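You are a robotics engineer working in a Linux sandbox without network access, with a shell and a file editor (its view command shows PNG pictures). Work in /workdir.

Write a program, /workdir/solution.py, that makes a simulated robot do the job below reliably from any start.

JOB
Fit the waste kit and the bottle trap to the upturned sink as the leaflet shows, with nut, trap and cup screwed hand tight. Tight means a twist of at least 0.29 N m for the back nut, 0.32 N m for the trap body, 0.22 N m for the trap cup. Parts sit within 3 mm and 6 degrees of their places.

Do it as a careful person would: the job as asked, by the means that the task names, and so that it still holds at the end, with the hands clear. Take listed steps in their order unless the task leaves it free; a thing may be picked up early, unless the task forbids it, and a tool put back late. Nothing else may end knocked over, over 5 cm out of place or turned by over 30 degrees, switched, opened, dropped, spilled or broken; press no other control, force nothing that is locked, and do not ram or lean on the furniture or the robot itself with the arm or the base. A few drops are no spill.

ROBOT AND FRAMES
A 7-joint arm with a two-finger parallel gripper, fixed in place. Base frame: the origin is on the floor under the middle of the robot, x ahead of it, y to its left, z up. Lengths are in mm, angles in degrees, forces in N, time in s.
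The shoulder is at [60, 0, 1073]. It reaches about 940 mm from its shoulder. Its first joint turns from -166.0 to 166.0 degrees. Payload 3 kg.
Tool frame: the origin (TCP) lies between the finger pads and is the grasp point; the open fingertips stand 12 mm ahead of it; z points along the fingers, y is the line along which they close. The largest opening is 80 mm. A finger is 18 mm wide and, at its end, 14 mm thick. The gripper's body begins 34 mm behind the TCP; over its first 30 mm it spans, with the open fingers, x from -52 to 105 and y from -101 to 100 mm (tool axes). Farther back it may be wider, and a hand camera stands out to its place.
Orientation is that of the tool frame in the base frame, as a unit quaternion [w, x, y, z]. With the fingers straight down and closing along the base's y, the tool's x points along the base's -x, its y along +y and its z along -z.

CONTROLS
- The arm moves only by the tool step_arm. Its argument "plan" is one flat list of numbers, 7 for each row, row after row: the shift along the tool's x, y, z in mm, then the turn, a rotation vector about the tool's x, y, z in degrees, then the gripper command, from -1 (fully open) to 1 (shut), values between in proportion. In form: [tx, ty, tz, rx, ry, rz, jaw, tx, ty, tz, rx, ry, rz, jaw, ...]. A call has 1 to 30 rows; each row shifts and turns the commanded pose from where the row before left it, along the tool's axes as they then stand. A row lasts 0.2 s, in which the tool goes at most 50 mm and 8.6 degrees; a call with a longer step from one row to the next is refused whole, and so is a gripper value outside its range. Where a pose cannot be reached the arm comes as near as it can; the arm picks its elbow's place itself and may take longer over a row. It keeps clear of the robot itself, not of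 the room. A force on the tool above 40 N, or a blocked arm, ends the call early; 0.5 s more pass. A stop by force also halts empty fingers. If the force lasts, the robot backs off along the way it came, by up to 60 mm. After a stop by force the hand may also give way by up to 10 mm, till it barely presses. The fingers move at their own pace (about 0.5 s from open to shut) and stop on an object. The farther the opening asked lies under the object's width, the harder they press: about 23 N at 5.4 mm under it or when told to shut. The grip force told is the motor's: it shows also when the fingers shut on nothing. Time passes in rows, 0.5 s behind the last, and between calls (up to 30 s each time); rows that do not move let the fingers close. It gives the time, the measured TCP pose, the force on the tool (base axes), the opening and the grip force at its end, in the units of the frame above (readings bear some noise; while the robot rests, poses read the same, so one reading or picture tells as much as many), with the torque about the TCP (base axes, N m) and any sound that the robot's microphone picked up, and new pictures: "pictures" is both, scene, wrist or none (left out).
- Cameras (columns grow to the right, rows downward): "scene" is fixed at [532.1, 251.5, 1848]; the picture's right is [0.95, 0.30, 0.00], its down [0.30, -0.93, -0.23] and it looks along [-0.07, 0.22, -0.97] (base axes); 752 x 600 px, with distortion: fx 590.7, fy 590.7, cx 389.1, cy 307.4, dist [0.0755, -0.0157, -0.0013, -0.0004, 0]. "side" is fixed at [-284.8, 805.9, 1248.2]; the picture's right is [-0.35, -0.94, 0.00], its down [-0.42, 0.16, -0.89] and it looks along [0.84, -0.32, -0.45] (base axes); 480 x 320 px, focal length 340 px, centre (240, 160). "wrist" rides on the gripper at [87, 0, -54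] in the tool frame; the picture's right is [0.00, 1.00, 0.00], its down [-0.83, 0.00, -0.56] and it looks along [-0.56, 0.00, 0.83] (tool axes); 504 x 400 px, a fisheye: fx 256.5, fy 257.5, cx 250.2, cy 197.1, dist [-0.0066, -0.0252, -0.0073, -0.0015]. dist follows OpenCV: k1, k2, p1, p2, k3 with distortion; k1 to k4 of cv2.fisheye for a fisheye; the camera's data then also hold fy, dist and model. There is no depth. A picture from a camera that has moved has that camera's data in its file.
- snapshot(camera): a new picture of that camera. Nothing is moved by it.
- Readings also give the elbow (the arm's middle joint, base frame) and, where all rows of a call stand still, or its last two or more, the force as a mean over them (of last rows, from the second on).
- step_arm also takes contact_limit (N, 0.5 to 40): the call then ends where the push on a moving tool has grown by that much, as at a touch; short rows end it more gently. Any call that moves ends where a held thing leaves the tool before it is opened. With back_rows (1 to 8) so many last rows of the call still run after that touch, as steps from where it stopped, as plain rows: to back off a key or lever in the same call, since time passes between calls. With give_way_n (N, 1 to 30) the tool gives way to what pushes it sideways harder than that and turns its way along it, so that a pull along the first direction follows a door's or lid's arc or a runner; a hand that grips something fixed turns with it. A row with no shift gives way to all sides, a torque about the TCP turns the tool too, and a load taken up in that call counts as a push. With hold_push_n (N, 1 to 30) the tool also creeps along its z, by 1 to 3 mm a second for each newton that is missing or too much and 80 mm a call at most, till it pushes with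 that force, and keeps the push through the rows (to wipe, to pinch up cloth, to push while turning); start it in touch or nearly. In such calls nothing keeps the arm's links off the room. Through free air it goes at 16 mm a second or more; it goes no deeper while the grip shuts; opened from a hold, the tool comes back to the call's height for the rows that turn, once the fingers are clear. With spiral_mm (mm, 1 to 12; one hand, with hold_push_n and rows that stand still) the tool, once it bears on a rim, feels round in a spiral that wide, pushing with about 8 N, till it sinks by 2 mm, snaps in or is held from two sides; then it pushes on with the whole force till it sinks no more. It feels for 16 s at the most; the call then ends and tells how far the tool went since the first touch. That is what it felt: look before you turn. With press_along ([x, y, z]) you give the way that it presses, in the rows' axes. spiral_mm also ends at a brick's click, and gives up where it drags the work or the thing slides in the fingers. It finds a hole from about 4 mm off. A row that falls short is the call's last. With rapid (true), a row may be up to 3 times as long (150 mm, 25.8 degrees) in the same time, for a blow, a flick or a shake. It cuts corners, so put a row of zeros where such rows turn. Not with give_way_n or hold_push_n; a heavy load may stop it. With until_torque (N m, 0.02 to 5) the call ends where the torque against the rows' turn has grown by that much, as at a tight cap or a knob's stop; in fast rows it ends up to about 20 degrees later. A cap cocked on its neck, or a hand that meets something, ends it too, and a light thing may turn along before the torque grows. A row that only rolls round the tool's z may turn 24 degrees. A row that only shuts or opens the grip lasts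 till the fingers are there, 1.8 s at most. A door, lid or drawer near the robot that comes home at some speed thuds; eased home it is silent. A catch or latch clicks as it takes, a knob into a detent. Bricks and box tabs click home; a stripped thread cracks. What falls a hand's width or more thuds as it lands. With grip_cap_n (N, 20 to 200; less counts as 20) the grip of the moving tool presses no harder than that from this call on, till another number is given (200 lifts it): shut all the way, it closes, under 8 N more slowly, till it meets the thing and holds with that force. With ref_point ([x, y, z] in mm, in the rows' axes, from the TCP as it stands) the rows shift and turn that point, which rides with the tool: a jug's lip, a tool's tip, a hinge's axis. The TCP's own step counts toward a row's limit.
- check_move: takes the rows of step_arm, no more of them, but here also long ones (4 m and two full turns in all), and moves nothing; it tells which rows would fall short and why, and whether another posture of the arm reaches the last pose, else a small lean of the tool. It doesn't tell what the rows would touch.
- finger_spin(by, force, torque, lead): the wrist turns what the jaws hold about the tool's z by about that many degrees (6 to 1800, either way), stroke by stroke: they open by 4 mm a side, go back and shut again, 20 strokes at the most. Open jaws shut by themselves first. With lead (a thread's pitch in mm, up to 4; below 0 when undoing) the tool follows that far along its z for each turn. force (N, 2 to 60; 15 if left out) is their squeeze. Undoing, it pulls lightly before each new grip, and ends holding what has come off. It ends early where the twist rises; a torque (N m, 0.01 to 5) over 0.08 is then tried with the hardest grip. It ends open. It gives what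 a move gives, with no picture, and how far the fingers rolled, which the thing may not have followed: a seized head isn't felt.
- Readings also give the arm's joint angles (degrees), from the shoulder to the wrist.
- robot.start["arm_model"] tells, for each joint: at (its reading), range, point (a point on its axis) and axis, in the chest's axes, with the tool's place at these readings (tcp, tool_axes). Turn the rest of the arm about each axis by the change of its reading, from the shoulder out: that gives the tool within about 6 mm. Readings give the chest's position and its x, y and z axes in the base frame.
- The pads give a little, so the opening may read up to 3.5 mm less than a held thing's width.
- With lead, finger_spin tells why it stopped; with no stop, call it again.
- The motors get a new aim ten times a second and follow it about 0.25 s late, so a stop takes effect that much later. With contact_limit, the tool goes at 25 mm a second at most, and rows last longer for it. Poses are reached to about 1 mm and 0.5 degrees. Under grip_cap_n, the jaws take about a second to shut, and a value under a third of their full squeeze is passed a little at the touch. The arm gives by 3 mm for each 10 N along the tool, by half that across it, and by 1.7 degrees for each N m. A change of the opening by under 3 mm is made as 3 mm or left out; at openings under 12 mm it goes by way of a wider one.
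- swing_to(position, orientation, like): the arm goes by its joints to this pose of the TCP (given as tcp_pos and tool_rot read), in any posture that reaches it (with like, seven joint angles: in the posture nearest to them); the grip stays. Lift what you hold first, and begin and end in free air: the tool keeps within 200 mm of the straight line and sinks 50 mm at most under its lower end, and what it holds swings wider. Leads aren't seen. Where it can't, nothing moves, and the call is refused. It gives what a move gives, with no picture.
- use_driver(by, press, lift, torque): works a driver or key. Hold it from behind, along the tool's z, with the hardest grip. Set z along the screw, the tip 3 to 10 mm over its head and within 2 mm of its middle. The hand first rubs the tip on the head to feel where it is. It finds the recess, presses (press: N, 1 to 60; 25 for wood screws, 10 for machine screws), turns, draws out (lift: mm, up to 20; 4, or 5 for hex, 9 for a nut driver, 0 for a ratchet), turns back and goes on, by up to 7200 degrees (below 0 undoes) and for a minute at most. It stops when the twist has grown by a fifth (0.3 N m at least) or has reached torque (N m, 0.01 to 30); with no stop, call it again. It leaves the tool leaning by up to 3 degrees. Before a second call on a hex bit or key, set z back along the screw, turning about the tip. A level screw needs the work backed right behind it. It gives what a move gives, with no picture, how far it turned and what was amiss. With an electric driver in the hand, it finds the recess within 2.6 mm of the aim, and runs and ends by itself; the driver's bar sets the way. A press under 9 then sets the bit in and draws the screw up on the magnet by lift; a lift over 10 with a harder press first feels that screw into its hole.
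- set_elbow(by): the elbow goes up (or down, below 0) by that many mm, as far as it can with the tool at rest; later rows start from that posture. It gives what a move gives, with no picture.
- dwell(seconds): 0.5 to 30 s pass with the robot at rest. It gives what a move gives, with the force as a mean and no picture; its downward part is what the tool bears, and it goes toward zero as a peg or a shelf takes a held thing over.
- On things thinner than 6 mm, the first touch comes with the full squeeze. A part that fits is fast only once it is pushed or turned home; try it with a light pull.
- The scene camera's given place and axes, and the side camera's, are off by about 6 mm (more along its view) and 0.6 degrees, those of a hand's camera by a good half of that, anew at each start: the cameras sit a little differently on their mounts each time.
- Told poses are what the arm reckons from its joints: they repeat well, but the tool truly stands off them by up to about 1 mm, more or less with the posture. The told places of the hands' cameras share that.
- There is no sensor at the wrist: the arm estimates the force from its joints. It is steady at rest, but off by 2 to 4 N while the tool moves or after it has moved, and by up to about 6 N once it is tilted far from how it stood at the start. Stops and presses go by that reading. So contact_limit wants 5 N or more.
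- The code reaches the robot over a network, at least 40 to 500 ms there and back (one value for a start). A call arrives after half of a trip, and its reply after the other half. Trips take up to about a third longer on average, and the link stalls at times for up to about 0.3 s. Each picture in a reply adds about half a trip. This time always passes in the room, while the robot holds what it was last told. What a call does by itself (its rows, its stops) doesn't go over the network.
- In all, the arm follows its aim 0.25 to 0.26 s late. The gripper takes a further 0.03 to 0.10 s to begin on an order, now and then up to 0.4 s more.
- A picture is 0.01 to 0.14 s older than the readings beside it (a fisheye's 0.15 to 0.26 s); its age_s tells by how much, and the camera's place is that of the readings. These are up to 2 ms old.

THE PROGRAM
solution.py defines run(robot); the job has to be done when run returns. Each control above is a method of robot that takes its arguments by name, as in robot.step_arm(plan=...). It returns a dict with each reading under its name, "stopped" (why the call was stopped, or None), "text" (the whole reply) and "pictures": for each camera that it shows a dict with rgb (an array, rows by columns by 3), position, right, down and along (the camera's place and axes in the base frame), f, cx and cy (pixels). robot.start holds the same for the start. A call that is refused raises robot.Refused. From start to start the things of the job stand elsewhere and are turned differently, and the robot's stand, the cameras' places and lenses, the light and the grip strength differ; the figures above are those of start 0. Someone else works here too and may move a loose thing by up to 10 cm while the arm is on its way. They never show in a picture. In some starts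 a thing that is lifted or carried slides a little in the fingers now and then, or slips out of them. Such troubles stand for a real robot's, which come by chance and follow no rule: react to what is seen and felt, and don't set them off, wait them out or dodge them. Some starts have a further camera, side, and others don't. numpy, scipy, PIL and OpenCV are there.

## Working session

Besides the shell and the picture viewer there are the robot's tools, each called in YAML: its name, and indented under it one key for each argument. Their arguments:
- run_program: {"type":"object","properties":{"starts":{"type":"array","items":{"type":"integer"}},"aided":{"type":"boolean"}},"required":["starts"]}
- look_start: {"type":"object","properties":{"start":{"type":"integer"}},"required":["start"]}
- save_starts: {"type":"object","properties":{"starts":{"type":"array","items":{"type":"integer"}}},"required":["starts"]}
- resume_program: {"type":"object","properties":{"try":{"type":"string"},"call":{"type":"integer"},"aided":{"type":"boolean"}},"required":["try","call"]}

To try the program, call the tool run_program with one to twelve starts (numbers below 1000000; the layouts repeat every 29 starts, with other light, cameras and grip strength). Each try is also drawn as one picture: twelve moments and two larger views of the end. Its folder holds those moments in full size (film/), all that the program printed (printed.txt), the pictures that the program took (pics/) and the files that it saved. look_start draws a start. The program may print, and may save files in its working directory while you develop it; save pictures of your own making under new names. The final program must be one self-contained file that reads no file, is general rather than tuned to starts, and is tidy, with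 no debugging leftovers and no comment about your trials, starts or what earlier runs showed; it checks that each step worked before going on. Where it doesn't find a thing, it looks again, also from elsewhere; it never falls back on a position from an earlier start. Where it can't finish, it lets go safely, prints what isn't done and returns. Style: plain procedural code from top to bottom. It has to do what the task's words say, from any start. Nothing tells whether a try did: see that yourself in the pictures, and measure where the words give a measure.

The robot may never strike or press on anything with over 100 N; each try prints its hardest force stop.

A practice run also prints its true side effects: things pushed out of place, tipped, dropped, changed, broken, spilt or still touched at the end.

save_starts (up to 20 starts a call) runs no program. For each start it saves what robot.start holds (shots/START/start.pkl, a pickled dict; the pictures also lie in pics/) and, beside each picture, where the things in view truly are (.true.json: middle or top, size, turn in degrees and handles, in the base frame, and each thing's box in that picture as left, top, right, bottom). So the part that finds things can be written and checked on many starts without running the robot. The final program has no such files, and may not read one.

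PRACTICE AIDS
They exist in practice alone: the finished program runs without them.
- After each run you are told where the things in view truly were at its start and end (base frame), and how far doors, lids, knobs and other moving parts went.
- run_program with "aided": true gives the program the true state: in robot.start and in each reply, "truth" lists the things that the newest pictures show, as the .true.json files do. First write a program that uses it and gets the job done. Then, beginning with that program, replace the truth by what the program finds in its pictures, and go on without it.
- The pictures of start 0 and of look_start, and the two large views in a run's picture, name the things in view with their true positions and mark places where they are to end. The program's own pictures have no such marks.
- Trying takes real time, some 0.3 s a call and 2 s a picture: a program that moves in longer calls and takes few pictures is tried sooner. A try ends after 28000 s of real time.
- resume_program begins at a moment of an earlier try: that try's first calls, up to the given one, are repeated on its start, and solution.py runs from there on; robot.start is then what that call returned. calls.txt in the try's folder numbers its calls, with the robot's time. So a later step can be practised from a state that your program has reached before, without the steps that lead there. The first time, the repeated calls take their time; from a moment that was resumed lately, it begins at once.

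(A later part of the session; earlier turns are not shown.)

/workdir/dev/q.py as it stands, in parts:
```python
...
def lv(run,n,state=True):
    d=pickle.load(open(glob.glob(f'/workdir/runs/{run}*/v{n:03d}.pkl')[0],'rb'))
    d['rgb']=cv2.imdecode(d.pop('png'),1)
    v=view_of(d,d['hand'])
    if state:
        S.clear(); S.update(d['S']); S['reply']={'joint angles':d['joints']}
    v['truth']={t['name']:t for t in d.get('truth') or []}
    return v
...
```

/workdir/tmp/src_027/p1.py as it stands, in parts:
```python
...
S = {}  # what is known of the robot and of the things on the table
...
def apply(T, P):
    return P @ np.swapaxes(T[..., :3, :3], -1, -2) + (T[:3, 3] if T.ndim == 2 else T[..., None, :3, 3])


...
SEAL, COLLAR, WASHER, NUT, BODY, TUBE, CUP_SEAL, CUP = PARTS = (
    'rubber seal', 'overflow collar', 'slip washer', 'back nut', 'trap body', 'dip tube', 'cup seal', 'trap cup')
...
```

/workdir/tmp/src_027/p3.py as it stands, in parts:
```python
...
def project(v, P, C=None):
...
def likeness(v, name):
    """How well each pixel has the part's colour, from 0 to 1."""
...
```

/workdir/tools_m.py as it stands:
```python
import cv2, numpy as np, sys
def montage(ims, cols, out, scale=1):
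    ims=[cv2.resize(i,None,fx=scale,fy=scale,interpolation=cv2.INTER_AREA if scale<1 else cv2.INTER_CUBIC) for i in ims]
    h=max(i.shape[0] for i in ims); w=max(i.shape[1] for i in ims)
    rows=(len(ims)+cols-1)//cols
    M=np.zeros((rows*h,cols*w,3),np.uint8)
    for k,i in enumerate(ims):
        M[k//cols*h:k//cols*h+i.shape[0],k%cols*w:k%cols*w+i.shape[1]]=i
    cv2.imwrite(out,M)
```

run_program:
  starts: [130,131,132,133,134,135,136,137]
  aided: true

```text
start 130: the program ran to its end; ended at 1291 s after 452 calls; force stops 0; side effects: none; picture: runs/030_start130/film.png
truly, at the start (base frame, mm): rubber seal middle [219.0, 587.0, 762.0], turned -45.0 degrees; overflow collar middle [195.0, 738.0, 762.0], turned 126.0 degrees; slip washer middle [290.0, 658.0, 762.0], turned -45.0 degrees; dip tube middle [822.0, 261.0, 789.0], turned -112.0 degrees; cup seal middle [580.0, 227.0, 762.0], turned -45.0 degrees; back nut middle [69.0, 714.0, 757.0], turned 37.0 degrees; trap body middle [776.0, 160.0, 775.0], turned 159.0 degrees; trap cup middle [609.0, 89.0, 777.0], turned -61.0 degrees; upturned sink middle [462.0, 472.0, 835.0], turned -45.0 degrees
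truly, at the end (base frame, mm): rubber seal middle [460.0, 473.0, 861.0], turned 17.0 degrees; overflow collar middle [472.0, 461.0, 873.0], turned -45.0 degrees; slip washer middle [459.0, 473.0, 885.0], turned -163.0 degrees; dip tube middle [459.0, 472.0, 974.0], turned 7.0 degrees; cup seal middle [459.0, 473.0, 980.0], turned 14.0 degrees; back nut middle [460.0, 473.0, 894.0], turned -1.0 degrees; trap body middle [471.0, 462.0, 946.0], turned -43.0 degrees; trap cup middle [460.0, 473.0, 1007.0], turned -92.0 degrees
trap body: something is in the way to the trap body
trap cup: the trap cup is no longer where it was

start 131: the program ran to its end; ended at 1205 s after 404 calls; force stops 0; side effects: none; picture: runs/030_start131/film.png
truly, at the start (base frame, mm): rubber seal middle [290.0, 516.0, 762.0], turned -45.0 degrees; overflow collar middle [286.0, 699.0, 762.0], turned 51.0 degrees; slip washer middle [361.0, 587.0, 762.0], turned -45.0 degrees; dip tube middle [855.0, 148.0, 789.0], turned 120.0 degrees; cup seal middle [651.0, 156.0, 762.0], turned -45.0 degrees; back nut middle [127.0, 608.0, 759.0], turned 36.0 degrees; trap body middle [760.0, 233.0, 780.0], turned 30.0 degrees; trap cup middle [748.0, 58.0, 777.0], turned -29.0 degrees; upturned sink middle [533.0, 401.0, 835.0], turned -45.0 degrees; sink kit board middle [509.0, 382.0, 750.0], turned -45.0 degrees
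truly, at the end (base frame, mm): rubber seal middle [530.0, 402.0, 861.0], turned 153.0 degrees; overflow collar middle [542.0, 387.0, 873.0], turned -48.0 degrees; slip washer middle [529.0, 401.0, 885.0], turned 12.0 degrees; dip tube middle [529.0, 401.0, 974.0], turned 87.0 degrees; cup seal middle [529.0, 402.0, 980.0], turned 102.0 degrees; back nut middle [529.0, 401.0, 894.0], turned -94.0 degrees; trap body middle [540.0, 389.0, 946.0], turned -48.0 degrees; trap cup middle [529.0, 401.0, 1007.0], turned 91.0 degrees
cup seal: the arm fell short

start 132: the program ran to its end; ended at 3118 s after 987 calls; force stops 0; side effects: ws cup on the floor; picture: runs/030_start132/film.png
truly, at the start (base frame, mm): rubber seal middle [184.0, 622.0, 762.0], turned -45.0 degrees; overflow collar middle [31.0, 641.0, 762.0], turned -71.0 degrees; slip washer middle [255.0, 693.0, 762.0], turned -45.0 degrees; dip tube middle [378.0, 305.0, 789.0], turned 53.0 degrees; cup seal middle [544.0, 262.0, 762.0], turned -45.0 degrees; back nut middle [250.0, 422.0, 759.0], turned -117.0 degrees; trap body middle [784.0, 201.0, 772.0], turned -18.0 degrees; trap cup middle [632.0, 317.0, 777.0], turned 77.0 degrees
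truly, at the end (base frame, mm): rubber seal middle [422.0, 508.0, 861.0], turned 17.0 degrees; overflow collar middle [436.0, 494.0, 873.0], turned -45.0 degrees; slip washer middle [423.0, 506.0, 885.0], turned 46.0 degrees; dip tube middle [423.0, 507.0, 974.0], turned 114.0 degrees; cup seal middle [423.0, 506.0, 980.0], turned 155.0 degrees; back nut middle [423.0, 507.0, 894.0], turned -64.0 degrees; trap body middle [434.0, 496.0, 946.0], turned -45.0 degrees; trap cup middle [-550.0, 846.0, 25.0], turned 116.0 degrees; upturned sink middle [425.0, 505.0, 835.0], turned -45.0 degrees; sink kit board middle [403.0, 487.0, 750.0], turned -45.0 degrees
trap body: stopped in row 4: the held thing left the tool; the commanded pose is now the measured one
cup seal: the cup seal is not to be found
cup seal: the cup seal is not to be found
cup seal: the cup seal is not to be found
trap cup: stopped in row 6: the held thing left the tool; the commanded pose is now the measured one
trap cup: the grip shut on nothing
trap cup: the trap cup is not to be found
trap cup: the trap cup is not to be found
trap cup: the trap cup is not to be found
trap cup: the trap cup is not to be found
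trap cup: the trap cup is not to be found
trap cup: the trap cup is not to be found
Stopped: the trap cup could not be fitted. Not fitted: trap cup

start 133: the program ran to its end; ended at 1408 s after 475 calls; force stops 1, the hardest at 40 N; side effects: none; picture: runs/030_start133/film.png
truly, at the start (base frame, mm): rubber seal middle [254.0, 552.0, 762.0], turned -45.0 degrees; overflow collar middle [192.0, 765.0, 761.0], turned 111.0 degrees; slip washer middle [325.0, 622.0, 762.0], turned -45.0 degrees; dip tube middle [660.0, 130.0, 789.0], turned 99.0 degrees; cup seal middle [615.0, 191.0, 762.0], turned -45.0 degrees; back nut middle [229.0, 461.0, 759.0], turned 151.0 degrees; trap body middle [711.0, 37.0, 776.0], turned -24.0 degrees; trap cup middle [435.0, 255.0, 777.0], turned -170.0 degrees
truly, at the end (base frame, mm): rubber seal middle [496.0, 437.0, 861.0], turned 167.0 degrees; overflow collar middle [508.0, 425.0, 873.0], turned -45.0 degrees; slip washer middle [495.0, 437.0, 885.0], turned -42.0 degrees; dip tube middle [496.0, 437.0, 974.0], turned -133.0 degrees; cup seal middle [496.0, 437.0, 980.0], turned -139.0 degrees; back nut middle [495.0, 437.0, 894.0], turned 18.0 degrees; trap body middle [506.0, 426.0, 946.0], turned -46.0 degrees; trap cup middle [495.0, 437.0, 1007.0], turned 115.0 degrees
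cup seal: the cup seal is not to be found

start 134: the program ran to its end; ended at 1078 s after 348 calls; force stops 0; side effects: none; picture: runs/030_start134/film.png
truly, at the start (base frame, mm): rubber seal middle [290.0, 445.0, 762.0], turned -45.0 degrees; overflow collar middle [289.0, 588.0, 762.0], turned -135.0 degrees; slip washer middle [361.0, 516.0, 762.0], turned -45.0 degrees; dip tube middle [713.0, 122.0, 789.0], turned -72.0 degrees; cup seal middle [651.0, 85.0, 762.0], turned -45.0 degrees; back nut middle [137.0, 574.0, 756.0], turned 67.0 degrees; trap body middle [784.0, 201.0, 780.0], turned -168.0 degrees; trap cup middle [750.0, -44.0, 777.0], turned -119.0 degrees
truly, at the end (base frame, mm): rubber seal middle [530.0, 331.0, 861.0], turned -162.0 degrees; overflow collar middle [542.0, 319.0, 873.0], turned -46.0 degrees; slip washer middle [529.0, 332.0, 885.0], turned 16.0 degrees; dip tube middle [530.0, 331.0, 974.0], turned -137.0 degrees; cup seal middle [530.0, 331.0, 980.0], turned -18.0 degrees; back nut middle [530.0, 331.0, 894.0], turned 1.0 degrees; trap body middle [541.0, 319.0, 946.0], turned -46.0 degrees; trap cup middle [530.0, 331.0, 1007.0], turned -91.0 degrees

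start 135: the program ran to its end; ended at 1636 s after 557 calls; force stops 0; side effects: none; picture: runs/030_start135/film.png
truly, at the start (base frame, mm): rubber seal middle [219.0, 658.0, 762.0], turned -45.0 degrees; overflow collar middle [144.0, 806.0, 762.0], turned -44.0 degrees; slip washer middle [290.0, 728.0, 762.0], turned -45.0 degrees; dip tube middle [791.0, 316.0, 789.0], turned -127.0 degrees; cup seal middle [580.0, 297.0, 762.0], turned -45.0 degrees; back nut middle [259.0, 489.0, 759.0], turned -157.0 degrees; trap body middle [675.0, 382.0, 780.0], turned 57.0 degrees; trap cup middle [713.0, 156.0, 774.0], turned 23.0 degrees
truly, at the end (base frame, mm): rubber seal middle [460.0, 544.0, 861.0], turned 9.0 degrees; overflow collar middle [473.0, 531.0, 873.0], turned -45.0 degrees; slip washer middle [459.0, 545.0, 885.0], turned -164.0 degrees; dip tube middle [460.0, 545.0, 975.0], turned -67.0 degrees; cup seal middle [464.0, 550.0, 986.0], turned 9.0 degrees; back nut middle [460.0, 544.0, 894.0], turned -105.0 degrees; trap body middle [471.0, 533.0, 947.0], turned -44.0 degrees; trap cup middle [713.0, 156.0, 774.0], turned 23.0 degrees
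cup seal: the cup seal is not to be found
cup seal: the cup seal is not to be found
cup seal: the cup seal is not to be found
cup seal: the cup seal is not to be found
cup seal: the cup seal is not to be found
cup seal: the cup seal is not to be found
cup seal: the cup seal is not to be found
Stopped: the cup seal could not be fitted. Not fitted: cup seal, trap cup

start 136: the program ran to its end; ended at 1574 s after 530 calls; force stops 0; side effects: none; picture: runs/030_start136/film.png
truly, at the start (base frame, mm): rubber seal middle [255.0, 622.0, 762.0], turned -45.0 degrees; overflow collar middle [199.0, 804.0, 762.0], turned -44.0 degrees; slip washer middle [325.0, 693.0, 762.0], turned -45.0 degrees; dip tube middle [677.0, 148.0, 789.0], turned -96.0 degrees; cup seal middle [615.0, 262.0, 762.0], turned -45.0 degrees; back nut middle [146.0, 682.0, 759.0], turned -127.0 degrees; trap body middle [505.0, 247.0, 779.0], turned 105.0 degrees; trap cup middle [770.0, 166.0, 777.0], turned 135.0 degrees
truly, at the end (base frame, mm): rubber seal middle [495.0, 508.0, 861.0], turned 14.0 degrees; overflow collar middle [508.0, 495.0, 873.0], turned -45.0 degrees; slip washer middle [495.0, 509.0, 885.0], turned -164.0 degrees; dip tube middle [495.0, 510.0, 975.0], turned 25.0 degrees; cup seal middle [491.0, 516.0, 987.0], turned 43.0 degrees; back nut middle [495.0, 509.0, 894.0], turned -106.0 degrees; trap body middle [506.0, 498.0, 947.0], turned -43.0 degrees; trap cup middle [769.0, 166.0, 777.0], turned 135.0 degrees
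cup seal: the cup seal is not to be found
cup seal: the cup seal is not to be found
cup seal: the cup seal is not to be found
cup seal: the cup seal is not to be found
cup seal: the cup seal is not to be found
cup seal: the cup seal is not to be found
cup seal: the cup seal is not to be found
Stopped: the cup seal could not be fitted. Not fitted: cup seal, trap cup

start 137: the program ran to its end; ended at 1006 s after 349 calls; force stops 0; side effects: none; picture: runs/030_start137/film.png
truly, at the start (base frame, mm): rubber seal middle [78.0, 587.0, 762.0], turned -45.0 degrees; overflow collar middle [58.0, 822.0, 762.0], turned -6.0 degrees; slip washer middle [148.0, 658.0, 762.0], turned -45.0 degrees; dip tube middle [513.0, 204.0, 789.0], turned -158.0 degrees; cup seal middle [438.0, 226.0, 762.0], turned -45.0 degrees; back nut middle [-69.0, 688.0, 759.0], turned -174.0 degrees; trap body middle [662.0, 308.0, 779.0], turned -51.0 degrees; trap cup middle [465.0, 90.0, 777.0], turned 35.0 degrees; upturned sink middle [320.0, 472.0, 835.0], turned -45.0 degrees; sink kit board middle [297.0, 453.0, 750.0], turned -45.0 degrees
truly, at the end (base frame, mm): rubber seal middle [318.0, 472.0, 861.0], turned -139.0 degrees; overflow collar middle [330.0, 460.0, 873.0], turned -45.0 degrees; slip washer middle [317.0, 472.0, 885.0], turned 47.0 degrees; dip tube middle [318.0, 473.0, 974.0], turned -99.0 degrees; cup seal middle [318.0, 473.0, 980.0], turned 42.0 degrees; back nut middle [317.0, 473.0, 894.0], turned -123.0 degrees; trap body middle [328.0, 461.0, 946.0], turned -46.0 degrees; trap cup middle [317.0, 473.0, 1007.0], turned 93.0 degrees
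```

```bash
cd /workdir && for s in 130 131 132 133 134 135 136 137; do echo "== $s"; awk '/INJECT cup seal/{f=1} f' runs/030_start$s/log.txt | grep -v "check_grip\|find_stack\|creep left 0.0\|recover" | head -17 | cut -c1-170; done
```

```text
== 130
   992 c360   INJECT cup seal [-2.4  0.5]
   998 c365   let_go [ 11.4  25.5 173.9] F[-0.2, 0.2, -2.9] v94
   998 c366   rise [ 11.6  25.7 189.8] v94
  1017 c375   inspect cup seal q0.46 [ -0.7  -0.5 137.4] h1.0 l21.3 TRUE [458.0, 476.0, 988.0] y12.0 t16 v97
  1031 c382    come_down ('cup seal', np.float64(142.35096908551668), np.float64(115.70349224163849), 76) left 0.0 [ -0.4  -1.1 142.7] h-19.0 l179.5 v97
  1036 c386    rise [  2.6  -1.5 189.8] v97
  1044 c389    come_down ('cup seal', np.float64(143.0), np.float64(205.7034922416385), 57.2) left 0.0 [ -0.1   0.5 142.8] h-109.4 l179.8 v97
  1046 c390    rise [ -0.2  -0.1 190.5] v97
  1046 c390   mend cup seal v97
  1060 c398   inspect cup seal q0.6 [ -0.3   0.6 128.3] h-0.0 l0.4 TRUE [460.0, 473.0, 980.0] y15.0 t0 v100
  1060 c398  install === cup seal DONE cpu 100 v100
  1060 c398   plan trap cup tilt0 lean0 m39 room20.9 z8 v100
  1079 c403   !! take trap cup: RuntimeError the trap cup is no longer where it was q 0.6 w 73.5 v101
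  1097 c410   inspect trap cup q0.6 None TRUE [625.0, 182.0, 777.0] y-63.0 t0 v104
  1131 c421   locate trap cup q0.59 [625.  181.3 777.3] h-45.2 l0.0 err [-0.  -0.7  0.3] y-63.0 t0 v109
  1131 c421   plan trap cup tilt0 lean0 m47 room17.3 z8 v109
  1164 c439   creep left 6.8 part [ -0.4  -0.2 163.7] h120.2 l0.2 v113
== 131
   960 c329   INJECT cup seal [ 3.2 -0.9]
   965 c334   let_go [ 16.5  24.6 175.1] F[-0.7, -1.1, -1.3] v87
   966 c335   rise [ 16.4  24.5 189.9] v87
   984 c344   inspect cup seal q0.62 [  3.9  -1.2 133.7] h-0.1 l18.5 TRUE [531.0, 397.0, 988.0] y101.0 t19 v90
   997 c348    come_down ('cup seal', 140, np.float64(-59.01959907540227), 76) left 0.0 [ -0.2  -0.  139.9] h-10.8 l179.6 v90
  1002 c352    rise [ -6.3   1.5 189.6] v90
  1013 c358    come_down ('cup seal', np.float64(143.0), np.float64(30.98040092459773), 57.2) left 0.0 [ -0.    0.2 142.4] h-100.9 l179.8 v90
  1015 c359    rise [ -0.1   0.2 189.9] v90
  1015 c359   mend cup seal v90
  1027 c365   inspect cup seal q0.66 [ -0.4   0.4 127.6] h-0.0 l0.4 TRUE [529.0, 402.0, 980.0] y102.0 t0 v93
  1027 c365  install === cup seal DONE cpu 87 v93
  1027 c365   plan trap cup tilt0 lean0 m52 room21.5 z8 v93
  1077 c390   creep left 5.4 part [ -0.3  -0.2 162.4] h120.2 l0.2 v97
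  1129 c391   spin ('trap cup', 800, 0.3) False ['fingers rolled: 800.0'] [  0.1   0.4 165.2] w77.1 j[ 27.  15.  15. 107.  -4.  59.  21.] v97
  1164 c392   spin ('trap cup', 800, 0.3) True ['fingers rolled: 264.0'] [ -0.3  -0.  163.6] w77.0 j[ 17.  16.  25. 107.  -7.  59. -62.] v97
  1176 c393   spin ('trap cup', 35, 0.38) True ['fingers rolled: 1.0'] [ -0.3   0.2 163.6] w76.8 j[ 18.  16.  24. 107.  -6.  58. -58.] v97
  1178 c394   rise [  0.1  -0.1 209.8] v97
== 132
   986 c325   INJECT cup seal [ 4.6 -0.2]
   992 c330   let_go [ 18.4  24.2 174.1] F[1.4, -0.1, 1.0] v88
   993 c331   rise [ 18.6  24.3 189.5] v88
  1013 c339   inspect cup seal q0.29 None TRUE [427.0, 504.0, 987.0] y15.0 t23 v91
  1070 c357   locate cup seal q0.09 None  v97
  1082 c361   locate trap cup q0.74 [632.9 315.6 777.5] h-44.7 l0.0 err [-0.1 -0.4  0.5] y77.0 t0 v99
  1105 c370   inspect cup seal q0.28 None TRUE [427.0, 504.0, 987.0] y15.0 t23 v102
  1142 c381   locate cup seal q0.28 None  v106
  1157 c386   locate trap cup q0.74 [632.8 315.5 777.7] h-44.7 l0.0 err [-0.2 -0.5  0.7] y77.0 t0 v108
  1177 c393   inspect cup seal q0.29 None TRUE [427.0, 504.0, 987.0] y15.0 t23 v111
  1214 c404   locate cup seal q0.29 None  v115
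  1229 c409   locate trap cup q0.78 [632.9 315.9 777.2] h-44.7 l0.0 err [-0.1 -0.1  0.2] y77.0 t0 v117
  1248 c416   inspect cup seal q0.31 [  0.3  -0.6 126.6] h0.0 l1.1 TRUE [427.0, 504.0, 987.0] y15.0 t23 v120
  1248 c416  install === cup seal DONE cpu 112 v120
  1248 c416   plan trap cup tilt0 lean0 m57 room21.2 z8 v120
  1279 c429      STOP stopped in row 6: the held thing left the tool; the commanded pose is  [633.4 316.  957. ] F [1.3, 0.0, 0.6]
  1279 c429      SOUND ['heard: thud']
== 133
  1072 c383   INJECT cup seal [ 0.2 -5.2]
  1077 c388   let_go [ 15.4  18.2 173.7] F[0.1, 0.8, 1.0] v106
  1078 c389   rise [ 15.1  18.4 190. ] v106
  1095 c397   inspect cup seal q0.29 None TRUE [491.0, 431.0, 986.0] y11.0 t29 v109
  1156 c420   locate cup seal q0.0 None  v117
  1169 c426   locate trap cup q0.72 [436.3 253.2 777.2] h-44.5 l0.0 err [ 0.3 -0.8  0.2] y-170.0 t0 v119
  1193 c437   inspect cup seal q0.3 [ -0.3   0.1 126.9] h0.0 l0.2 TRUE [491.0, 431.0, 986.0] y11.0 t29 v122
  1193 c437  install === cup seal DONE cpu 121 v122
  1193 c437   plan trap cup tilt0 lean0 m19 room21.2 z8 v122
  1235 c461   creep left 9.4 part [ -0.4   0.3 166.4] h60.0 l0.1 v126
  1285 c462   spin ('trap cup', 800, 0.3) False ['fingers rolled: 800.0'] [ -0.7   1.7 176. ] w77.2 j[ 28.  15.  19. 106.  -6.  60.  24.] v126
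  1337 c463   spin ('trap cup', 800, 0.3) False ['fingers rolled: 800.0'] [  0.2   0.2 172. ] w77.6 j[ 35.  14.  10. 107.  -3.  59. 102.] v126
  1371 c464   spin ('trap cup', 800, 0.3) True ['fingers rolled: 312.0'] [  0.2   0.7 170.3] w76.4 j[ 27.  16.  19. 106.  -5.  60.  16.] v126
  1383 c465   spin ('trap cup', 35, 0.38) True ['fingers rolled: 1.0'] [  0.3   0.8 170.4] w77.6 j[ 28.  15.  19. 106.  -5.  60.  22.] v126
  1384 c466   rise [ -0.3   0.6 209.9] v126
  1398 c474   inspect trap cup q0.68 [ -0.4  -0.1 156. ] h-0.0 l0.4 TRUE [495.0, 437.0, 1007.0] y115.0 t0 v129
  1398 c474  install === trap cup DONE cpu 125 v129
== 134
   888 c303   INJECT cup seal [1.4 3.2]
   894 c308   let_go [ 21.7  22.  174.2] F[-0.6, 0.4, 0.4] v75
   895 c309   rise [ 21.6  22.3 189.7] v75
   913 c316   inspect cup seal q0.71 [ -0.   -0.3 127.7] h0.0 l0.3 TRUE [530.0, 331.0, 980.0] y-14.0 t0 v78
   913 c316  install === cup seal DONE cpu 77 v78
   913 c316   plan trap cup tilt0 lean0 m52 room22.1 z8 v78
   954 c335   creep left 5.7 part [ -0.5   0.4 162.6] h30.2 l0.1 v82
  1006 c336   spin ('trap cup', 800, 0.3) False ['fingers rolled: 800.0'] [  1.1  -0.9 167.4] w78.0 j[ 24.   8.  12. 117.  -1.  55.  27.] v82
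  1038 c337   spin ('trap cup', 800, 0.3) True ['fingers rolled: 254.0'] [  0.8  -0.5 166. ] w77.8 j[ 17.   8.  18. 118.  -2.  54. -56.] v82
  1050 c338   spin ('trap cup', 35, 0.38) True ['fingers rolled: 1.0'] [  0.7  -0.3 165.9] w77.8 j[ 18.   8.  18. 118.  -2.  54. -49.] v82
  1051 c339   rise [  0.8  -0.8 209.8] v82
  1069 c347   inspect trap cup q0.61 [ -0.    0.1 156.2] h0.0 l1.3 TRUE [530.0, 331.0, 1007.0] y-91.0 t0 v85
  1069 c347  install === trap cup DONE cpu 81 v85
  1078 c349  END ['rubber seal', 'overflow collar', 'slip washer', 'back nut', 'trap body', 'dip tube', 'cup seal', 'trap cup']
== 135
   862 c301   INJECT cup seal [-0.   3.9]
   867 c305   let_go [ 14.2  28.6 173.9] F[0.4, -1.1, 1.5] v77
   868 c306   rise [ 14.3  28.6 189.9] v77
   886 c313   inspect cup seal q0.22 None TRUE [464.0, 550.0, 986.0] y9.0 t31 v80
   952 c335   locate cup seal q0.0 None  v88
   966 c340   locate trap cup q0.78 [713.2 157.1 773.7] h-44.8 l18.3 err [ 0.2  1.1 -0.3] y23.0 t19 v90
   986 c347   inspect cup seal q0.22 None TRUE [464.0, 550.0, 986.0] y9.0 t31 v93
  1064 c370   locate cup seal q0.02 None  v101
  1078 c375   locate trap cup q0.78 [713.1 156.8 774.4] h-41.0 l18.4 err [0.1 0.8 0.4] y23.0 t19 v103
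  1098 c382   inspect cup seal q0.24 None TRUE [464.0, 550.0, 986.0] y9.0 t31 v106
  1172 c405   locate cup seal q0.0 None  v114
  1186 c410   locate trap cup q0.78 [713.3 157.2 773.8] h-41.6 l18.4 err [ 0.3  1.2 -0.2] y23.0 t19 v116
  1207 c418   inspect cup seal q0.23 None TRUE [464.0, 550.0, 986.0] y9.0 t31 v119
  1287 c442   locate cup seal q0.0 None  v127
  1301 c447   locate trap cup q0.72 [713.  156.9 774.7] h-41.7 l18.4 err [0.  0.9 0.7] y23.0 t19 v129
  1321 c454   inspect cup seal q0.23 None TRUE [464.0, 550.0, 986.0] y9.0 t31 v132
  1399 c478   locate cup seal q0.03 None  v140
== 136
   824 c272   INJECT cup seal [-3.8 -0.2]
   827 c275   let_go [  3.6  27.5 174.2] F[1.6, -2.0, 1.1] v72
   828 c276   rise [  3.3  27.4 190.4] v72
   847 c284   inspect cup seal q0.24 None TRUE [491.0, 516.0, 987.0] y43.0 t28 v75
   909 c305   locate cup seal q0.0 None  v83
   924 c311   locate trap cup q0.61 [768.9 166.1 776.6] h-45.2 l0.0 err [-0.1  0.1 -0.4] y135.0 t0 v85
   949 c320   inspect cup seal q0.21 None TRUE [491.0, 516.0, 987.0] y43.0 t28 v88
  1015 c341   locate cup seal q0.0 None  v96
  1030 c347   locate trap cup q0.63 [768.9 166.  776.7] h-45.2 l0.0 err [-0.1  0.  -0.3] y135.0 t0 v98
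  1055 c356   inspect cup seal q0.21 None TRUE [491.0, 516.0, 987.0] y43.0 t28 v101
  1120 c377   locate cup seal q0.0 None  v109
  1136 c383   locate trap cup q0.62 [769. 166. 777.] h-45.2 l0.0 err [-0.  0. -0.] y135.0 t0 v111
  1160 c391   inspect cup seal q0.24 None TRUE [491.0, 516.0, 987.0] y43.0 t28 v114
  1232 c414   locate cup seal q0.0 None  v122
  1248 c420   locate trap cup q0.6 [768.8 166.2 776.8] h-45.2 l0.0 err [-0.2  0.2 -0.2] y135.0 t0 v124
  1271 c428   inspect cup seal q0.24 None TRUE [491.0, 516.0, 987.0] y43.0 t28 v127
  1342 c451   locate cup seal q0.0 None  v135
== 137
   823 c297   INJECT cup seal [ 1.  -2.1]
   828 c302   let_go [  1.   25.9 173.7] F[2.0, -0.1, 0.6] v76
   828 c303   rise [  0.7  26.4 190.2] v76
   847 c313   inspect cup seal q0.69 [  0.3   0.2 128. ] h0.0 l0.5 TRUE [317.0, 472.0, 980.0] y45.0 t0 v79
   847 c313  install === cup seal DONE cpu 84 v79
   847 c313   plan trap cup tilt0 lean0 m12 room21.7 z8 v79
   884 c334   creep left 6.4 part [ -0.7   0.5 163.3] h59.8 l0.2 v83
   934 c335   spin ('trap cup', 800, 0.3) False ['fingers rolled: 800.0'] [  0.8  -0.7 167.3] w77.7 j[ 32.   1.  30. 125.  -1.  53.  22.] v83
   966 c336   spin ('trap cup', 800, 0.3) True ['fingers rolled: 254.0'] [  0.3  -0.5 165.6] w77.4 j[ 30.   2.  31. 126.  -1.  52. -64.] v83
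   976 c337   spin ('trap cup', 35, 0.38) True ['fingers rolled: 1.0'] [  0.5  -0.7 166.1] w77.7 j[ 30.   2.  31. 125.  -0.  52. -60.] v83
   978 c338   rise [  0.6  -0.7 209.5] v83
   996 c348   inspect trap cup q0.62 [ -0.1   0.1 156.3] h-0.0 l0.3 TRUE [317.0, 473.0, 1007.0] y93.0 t0 v86
   996 c348  install === trap cup DONE cpu 88 v86
  1006 c350  END ['rubber seal', 'overflow collar', 'slip washer', 'back nut', 'trap body', 'dip tube', 'cup seal', 'trap cup']
```

```bash
cd /workdir && python - <<'EOF'
exec(open('dev/q.py').read())
rows=[]
for run,n in (('030_start132',89),('030_start133',107),('030_start135',78),('030_start136',73)):
    ims=[]
    for k in range(3):
        v=lv(run,n+k); c=project(v,apply(S['sink'],np.array([0,0,135.]))).astype(int)
        im=v['rgb'][:,:,::-1][max(0,c[1]-70):c[1]+70,max(0,c[0]-90):c[0]+90]
        lk=(likeness(v,CUP_SEAL)*255).astype(np.uint8)[max(0,c[1]-70):c[1]+70,max(0,c[0]-90):c[0]+90]
        ims+= [cv2.resize(im,(360,280),interpolation=cv2.INTER_CUBIC)]
    ims.append(cv2.cvtColor(cv2.resize(lk,(360,280)),cv2.COLOR_GRAY2BGR))
    rows.append(np.hstack(ims))
cv2.imwrite('tmp/m.png',np.vstack(rows))
EOF
grep -n -B6 -A10 "fell short" runs/030_start131/log.txt | cut -c1-180 | head -30; grep -n -B6 -A8 "passed its" runs/030_start133/log.txt | cut -c1-180 | head -20;  grep -n -B8 -A5 "in the way" runs/030_start130/log.txt | cut -c1-180; awk '/plan trap cup/{f=1} f' runs/030_start132/log.txt | head -40 | cut -c1-200
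```

```text
98-   846 c271   rise [  0.4   0.6 189.5] v72
99-   863 c279    find_stack s0.68 [528.8 400.9 852.1] h-47.9 l0.0 TRUE [531.0, 399.0, 835.0] y-48.0 t0 v75
100-   863 c279   inspect dip tube q0.55 [  0.4  -0.2 122.4] h0.0 l0.9 TRUE [529.0, 401.0, 974.0] y87.0 t0 v75
101-   863 c279  install === dip tube DONE cpu 77 v75
102-   863 c279   plan cup seal tilt0 lean0 m46 room0.8 z10 v75
103-   876 c285    creep left 0.0  v76
104:   881 c290   !! take cup seal: RuntimeError the arm fell short q 0.55 w 3.4 v76
105-   887 c295     creep left 5.9 part [264.9 -74.7 -91.1] h3.2 l0.1 v76
106-   889 c297     let_go [ 266.8 -103.3  -78.6] F[-0.8, 0.3, -1.9] v76
107-   891 c298    put_down [630.4 133.2 822.7] h-44.5 l179.7 v76
108-   891 c298   recover  v76
109-   907 c305    find_stack s0.69 [528.6 400.9 852. ] h-48.0 l0.0 TRUE [531.0, 399.0, 835.0] y-48.0 t0 v79
110-   907 c305   inspect cup seal q0.55 None TRUE [651.0, 154.0, 762.0] y-44.0 t0 v79
111-   919 c309   locate cup seal q0.72 [651.  153.3 761.2] h-44.7 l0.0 err [ 0.  -0.7 -0.8] y-44.0 t0 v81
112-   928 c313   locate trap cup q0.7 [748.8  57.  777.5] h-44.7 l0.0 err [-0.2  0.   0.5] y-29.0 t0 v83
113-   928 c313   plan cup seal tilt8 lean8 m50 room1.6 z8 v83
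114-   940 c319    creep left 4.0  v84
61-   469 c197   rise [ 0.2  0.3 97.9] v63
62-   486 c204    find_stack s0.78 [495.6 437.1 852. ] h-44.8 l0.0 TRUE [498.0, 435.0, 835.0] y-45.0 t0 v66
63-   486 c204   inspect overflow collar q0.63 [ 0.6  1.5 19.6] h-0.7 l1.8 TRUE [508.0, 425.0, 873.0] y-45.0 t0 v66
64-   486 c204  install === overflow collar DONE cpu 68 v66
65-   486 c204   plan slip washer tilt15 lean15 m49 room1.3 z9 v66
66-   501 c209    creep left 0.0  v67
67:   504 c213      STOP stopped in row 1: the force on the tool passed its limit at 40 N (the  [300.8 618.2 775.8] F [0.0, 0.5, 4.1]
68-   506 c215    check_grip s0.74 w5.1 [ -4.  -26.4  14. ] h-30.9 l163.4 err [ 0.1  0.  -0.6] y-40.0 t2 v68
69-   512 c217   check_grip s0.72 w4.7 [ -4.3 -26.2  14. ] h-30.9 l164.4 err [-0.6 -0.8  0.7] y-41.0 t2 v69
70-   512 c217   find_stack s0.68 [495.4 437.5 852. ] h-44.7 l0.0 TRUE [497.0, 435.0, 835.0] y-45.0 t0 v69
71-   515 c219   check_grip s0.70 w4.7 [ -4.3 -26.3  14.2] h-31.0 l163.5 err [-0.3 -0.6  0.3] y-40.0 t1 v70
72-   520 c224   let_go [-12.4 -23.4  82.8] F[-0.4, 0.5, 0.2] v70
73-   521 c225   rise [-12.4 -23.5  97.9] v70
74-   538 c232    find_stack s0.74 [495.5 437.  852. ] h-44.8 l0.0 TRUE [497.0, 435.0, 835.0] y-45.0 t0 v73
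75-   538 c232   inspect slip washer q0.78 [ 0.1 -0.2 33. ] h0.0 l0.8 TRUE [495.0, 437.0, 885.0] y-42.0 t0 v73
61-   531 c189   spin ('back nut', 800, 0.35) True ['fingers rolled: 602.0'] [ 0.6 -1.3 51.8] w76.3 j[ 72.  27. -24. 110.  12.  48.  60.] v51
62-   543 c190   spin ('back nut', 35, 0.45) True ['fingers rolled: 1.0'] [ 1.  -1.2 51.8] w77.4 j[ 72.  26. -23. 110.  13.  47.  62.] v51
63-   544 c191   rise [ 1.1 -1.7 97.3] v51
64-   558 c198    find_stack s0.69 [460.7 472.9 852. ] h-45.3 l0.0 TRUE [462.0, 471.0, 835.0] y-45.0 t0 v54
65-   558 c198   inspect back nut q0.59 [ 0.1 -0.2 41.9] h-0.0 l0.6 TRUE [460.0, 473.0, 894.0] y-1.0 t0 v54
66-   558 c198  install === back nut DONE cpu 49 v54
67-   558 c198   plan trap body tilt68 lean33 m42 room2.0 z46 -> [400.   0.] up lean68 v54
68-   578 c206    creep left 7.9  v55
69:   578 c206   !! take trap body: RuntimeError something is in the way to the trap body q 0.59 w 64.4 v55
70-   580 c207   recover  v55
71-   597 c214    find_stack s0.84 [460.5 472.7 852.1] h-44.9 l0.0 TRUE [462.0, 471.0, 835.0] y-45.0 t0 v58
72-   597 c214   inspect trap body q0.59 None TRUE [780.0, 160.0, 774.0] y156.0 t80 v58
73-   611 c219   locate trap body q0.67 [794.2 152.4 774.3] h155.9 l79.4 err [ 0.2 -1.4 -0.2] y156.0 t80 v60
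74-   625 c224   locate dip tube q0.92 [830.2 257.1 789.7] h-45.2 l0.0 err [ 0.2 -0.9  0.7] y-113.0 t0 v62
  1248 c416   plan trap cup tilt0 lean0 m57 room21.2 z8 v120
  1268 c422    creep left 0.0  v121
  1276 c428    check_grip s0.62 w61.6 [-0.5  0.   7.8] h14.9 l178.9 err [-0.2 -0.3 -0.4] y77.0 t0 v122
  1279 c429      STOP stopped in row 6: the held thing left the tool; the commanded pose is  [633.4 316.  957. ] F [1.3, 0.0, 0.6]
  1279 c429      SOUND ['heard: thud']
  1279 c429   !! travel : RuntimeError stopped in row 6: the held thing left the tool; the commanded pose is now the measured one q 0.66 w 0.0 v122
  1282 c431   recover  v122
  1301 c440    find_stack s0.73 [423.4 507.3 852. ] h-44.9 l0.0 TRUE [425.0, 505.0, 835.0] y-45.0 t0 v125
  1301 c440   inspect trap cup q0.23 None TRUE [628.0, 305.0, 777.0] y70.0 t0 v125
  1345 c454   locate trap cup q0.7 [628.2 304.6 777.3] h-44.7 l0.0 err [ 0.2 -0.4  0.3] y70.0 t0 v130
  1345 c454   plan trap cup tilt0 lean0 m58 room21.3 z8 v130
  1356 c460    creep left 0.0  v131
  1364 c466    check_grip s0.52 w61.0 [ 0.2 -0.1  8.8] h14.9 l179.3 err [ 0.  -0.4 -0. ] y70.0 t0 v132
  1373 c469   check_grip s0.68 w61.0 [-0.  -0.1  9. ] h14.9 l179.5 err [0.4 0.1 0.2] y39.0 t0 v133
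  1373 c469   find_stack s0.64 [423.3 507.5 852. ] h-45.0 l0.0 TRUE [425.0, 505.0, 835.0] y-45.0 t0 v133
  1377 c471   check_grip s0.69 w61.0 [-0.4 -0.1  9.1] h14.9 l179.8 err [-0.3  0.7 -0.1] y40.0 t0 v134
  1386 c477   creep left 9.2 part [  0.   -0.1 166.2] h-30.1 l0.3 v134
  1436 c478   spin ('trap cup', 800, 0.3) False ['fingers rolled: 800.0'] [ -0.5  -1.9 175.5] w76.8 j[ 35.  16.  21. 105.  -7.  60.  20.] v134
  1465 c479      STOP the grip shut on nothing [ 422.3  507.3 1034.5] F [1.1, 1.2, -0.8]
  1465 c479      SOUND ['heard: thud, thud, thud, thud']
  1465 c479   !! spin trap cup: RuntimeError the grip shut on nothing q 0.73 w 0.0 v134
  1468 c481   recover  v134
  1484 c489    find_stack s0.74 [423.2 507.3 852. ] h-45.1 l0.0 TRUE [425.0, 505.0, 835.0] y-45.0 t0 v137
  1484 c489   inspect trap cup q0.21 None TRUE [-550.0, 846.0, 25.0] y116.0 t0 v137
  1678 c550   locate trap cup q0.33 None  v161
  1684 c551   recover  v161
  1703 c560    find_stack s0.71 [423.1 507.4 852. ] h-45.1 l0.0 TRUE [425.0, 505.0, 835.0] y-45.0 t0 v164
  1703 c560   inspect trap cup q0.21 None TRUE [-550.0, 846.0, 25.0] y116.0 t0 v164
  1943 c631   locate trap cup q0.34 None  v192
  1949 c632   recover  v192
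  1965 c638    find_stack s0.7 [423.1 507.2 852. ] h-45.1 l0.0 TRUE [425.0, 505.0, 835.0] y-45.0 t0 v195
  1965 c638   inspect trap cup q0.21 None TRUE [-550.0, 846.0, 25.0] y116.0 t0 v195
  2259 c724   locate trap cup q0.31 None  v229
  2262 c725   recover  v229
  2283 c732    find_stack s0.73 [423.1 507.2 852. ] h-45.0 l0.0 TRUE [425.0, 505.0, 835.0] y-45.0 t0 v232
  2283 c732   inspect trap cup q0.23 None TRUE [-550.0, 846.0, 25.0] y116.0 t0 v232
  2524 c805   locate trap cup q0.39 None  v260
  2531 c806   recover  v260
  2550 c815    find_stack s0.68 [423.2 507.5 852. ] h-45.0 l0.0 TRUE [425.0, 505.0, 835.0] y-45.0 t0 v263
  2550 c815   inspect trap cup q0.22 None TRUE [-550.0, 846.0, 25.0] y116.0 t0 v263
```

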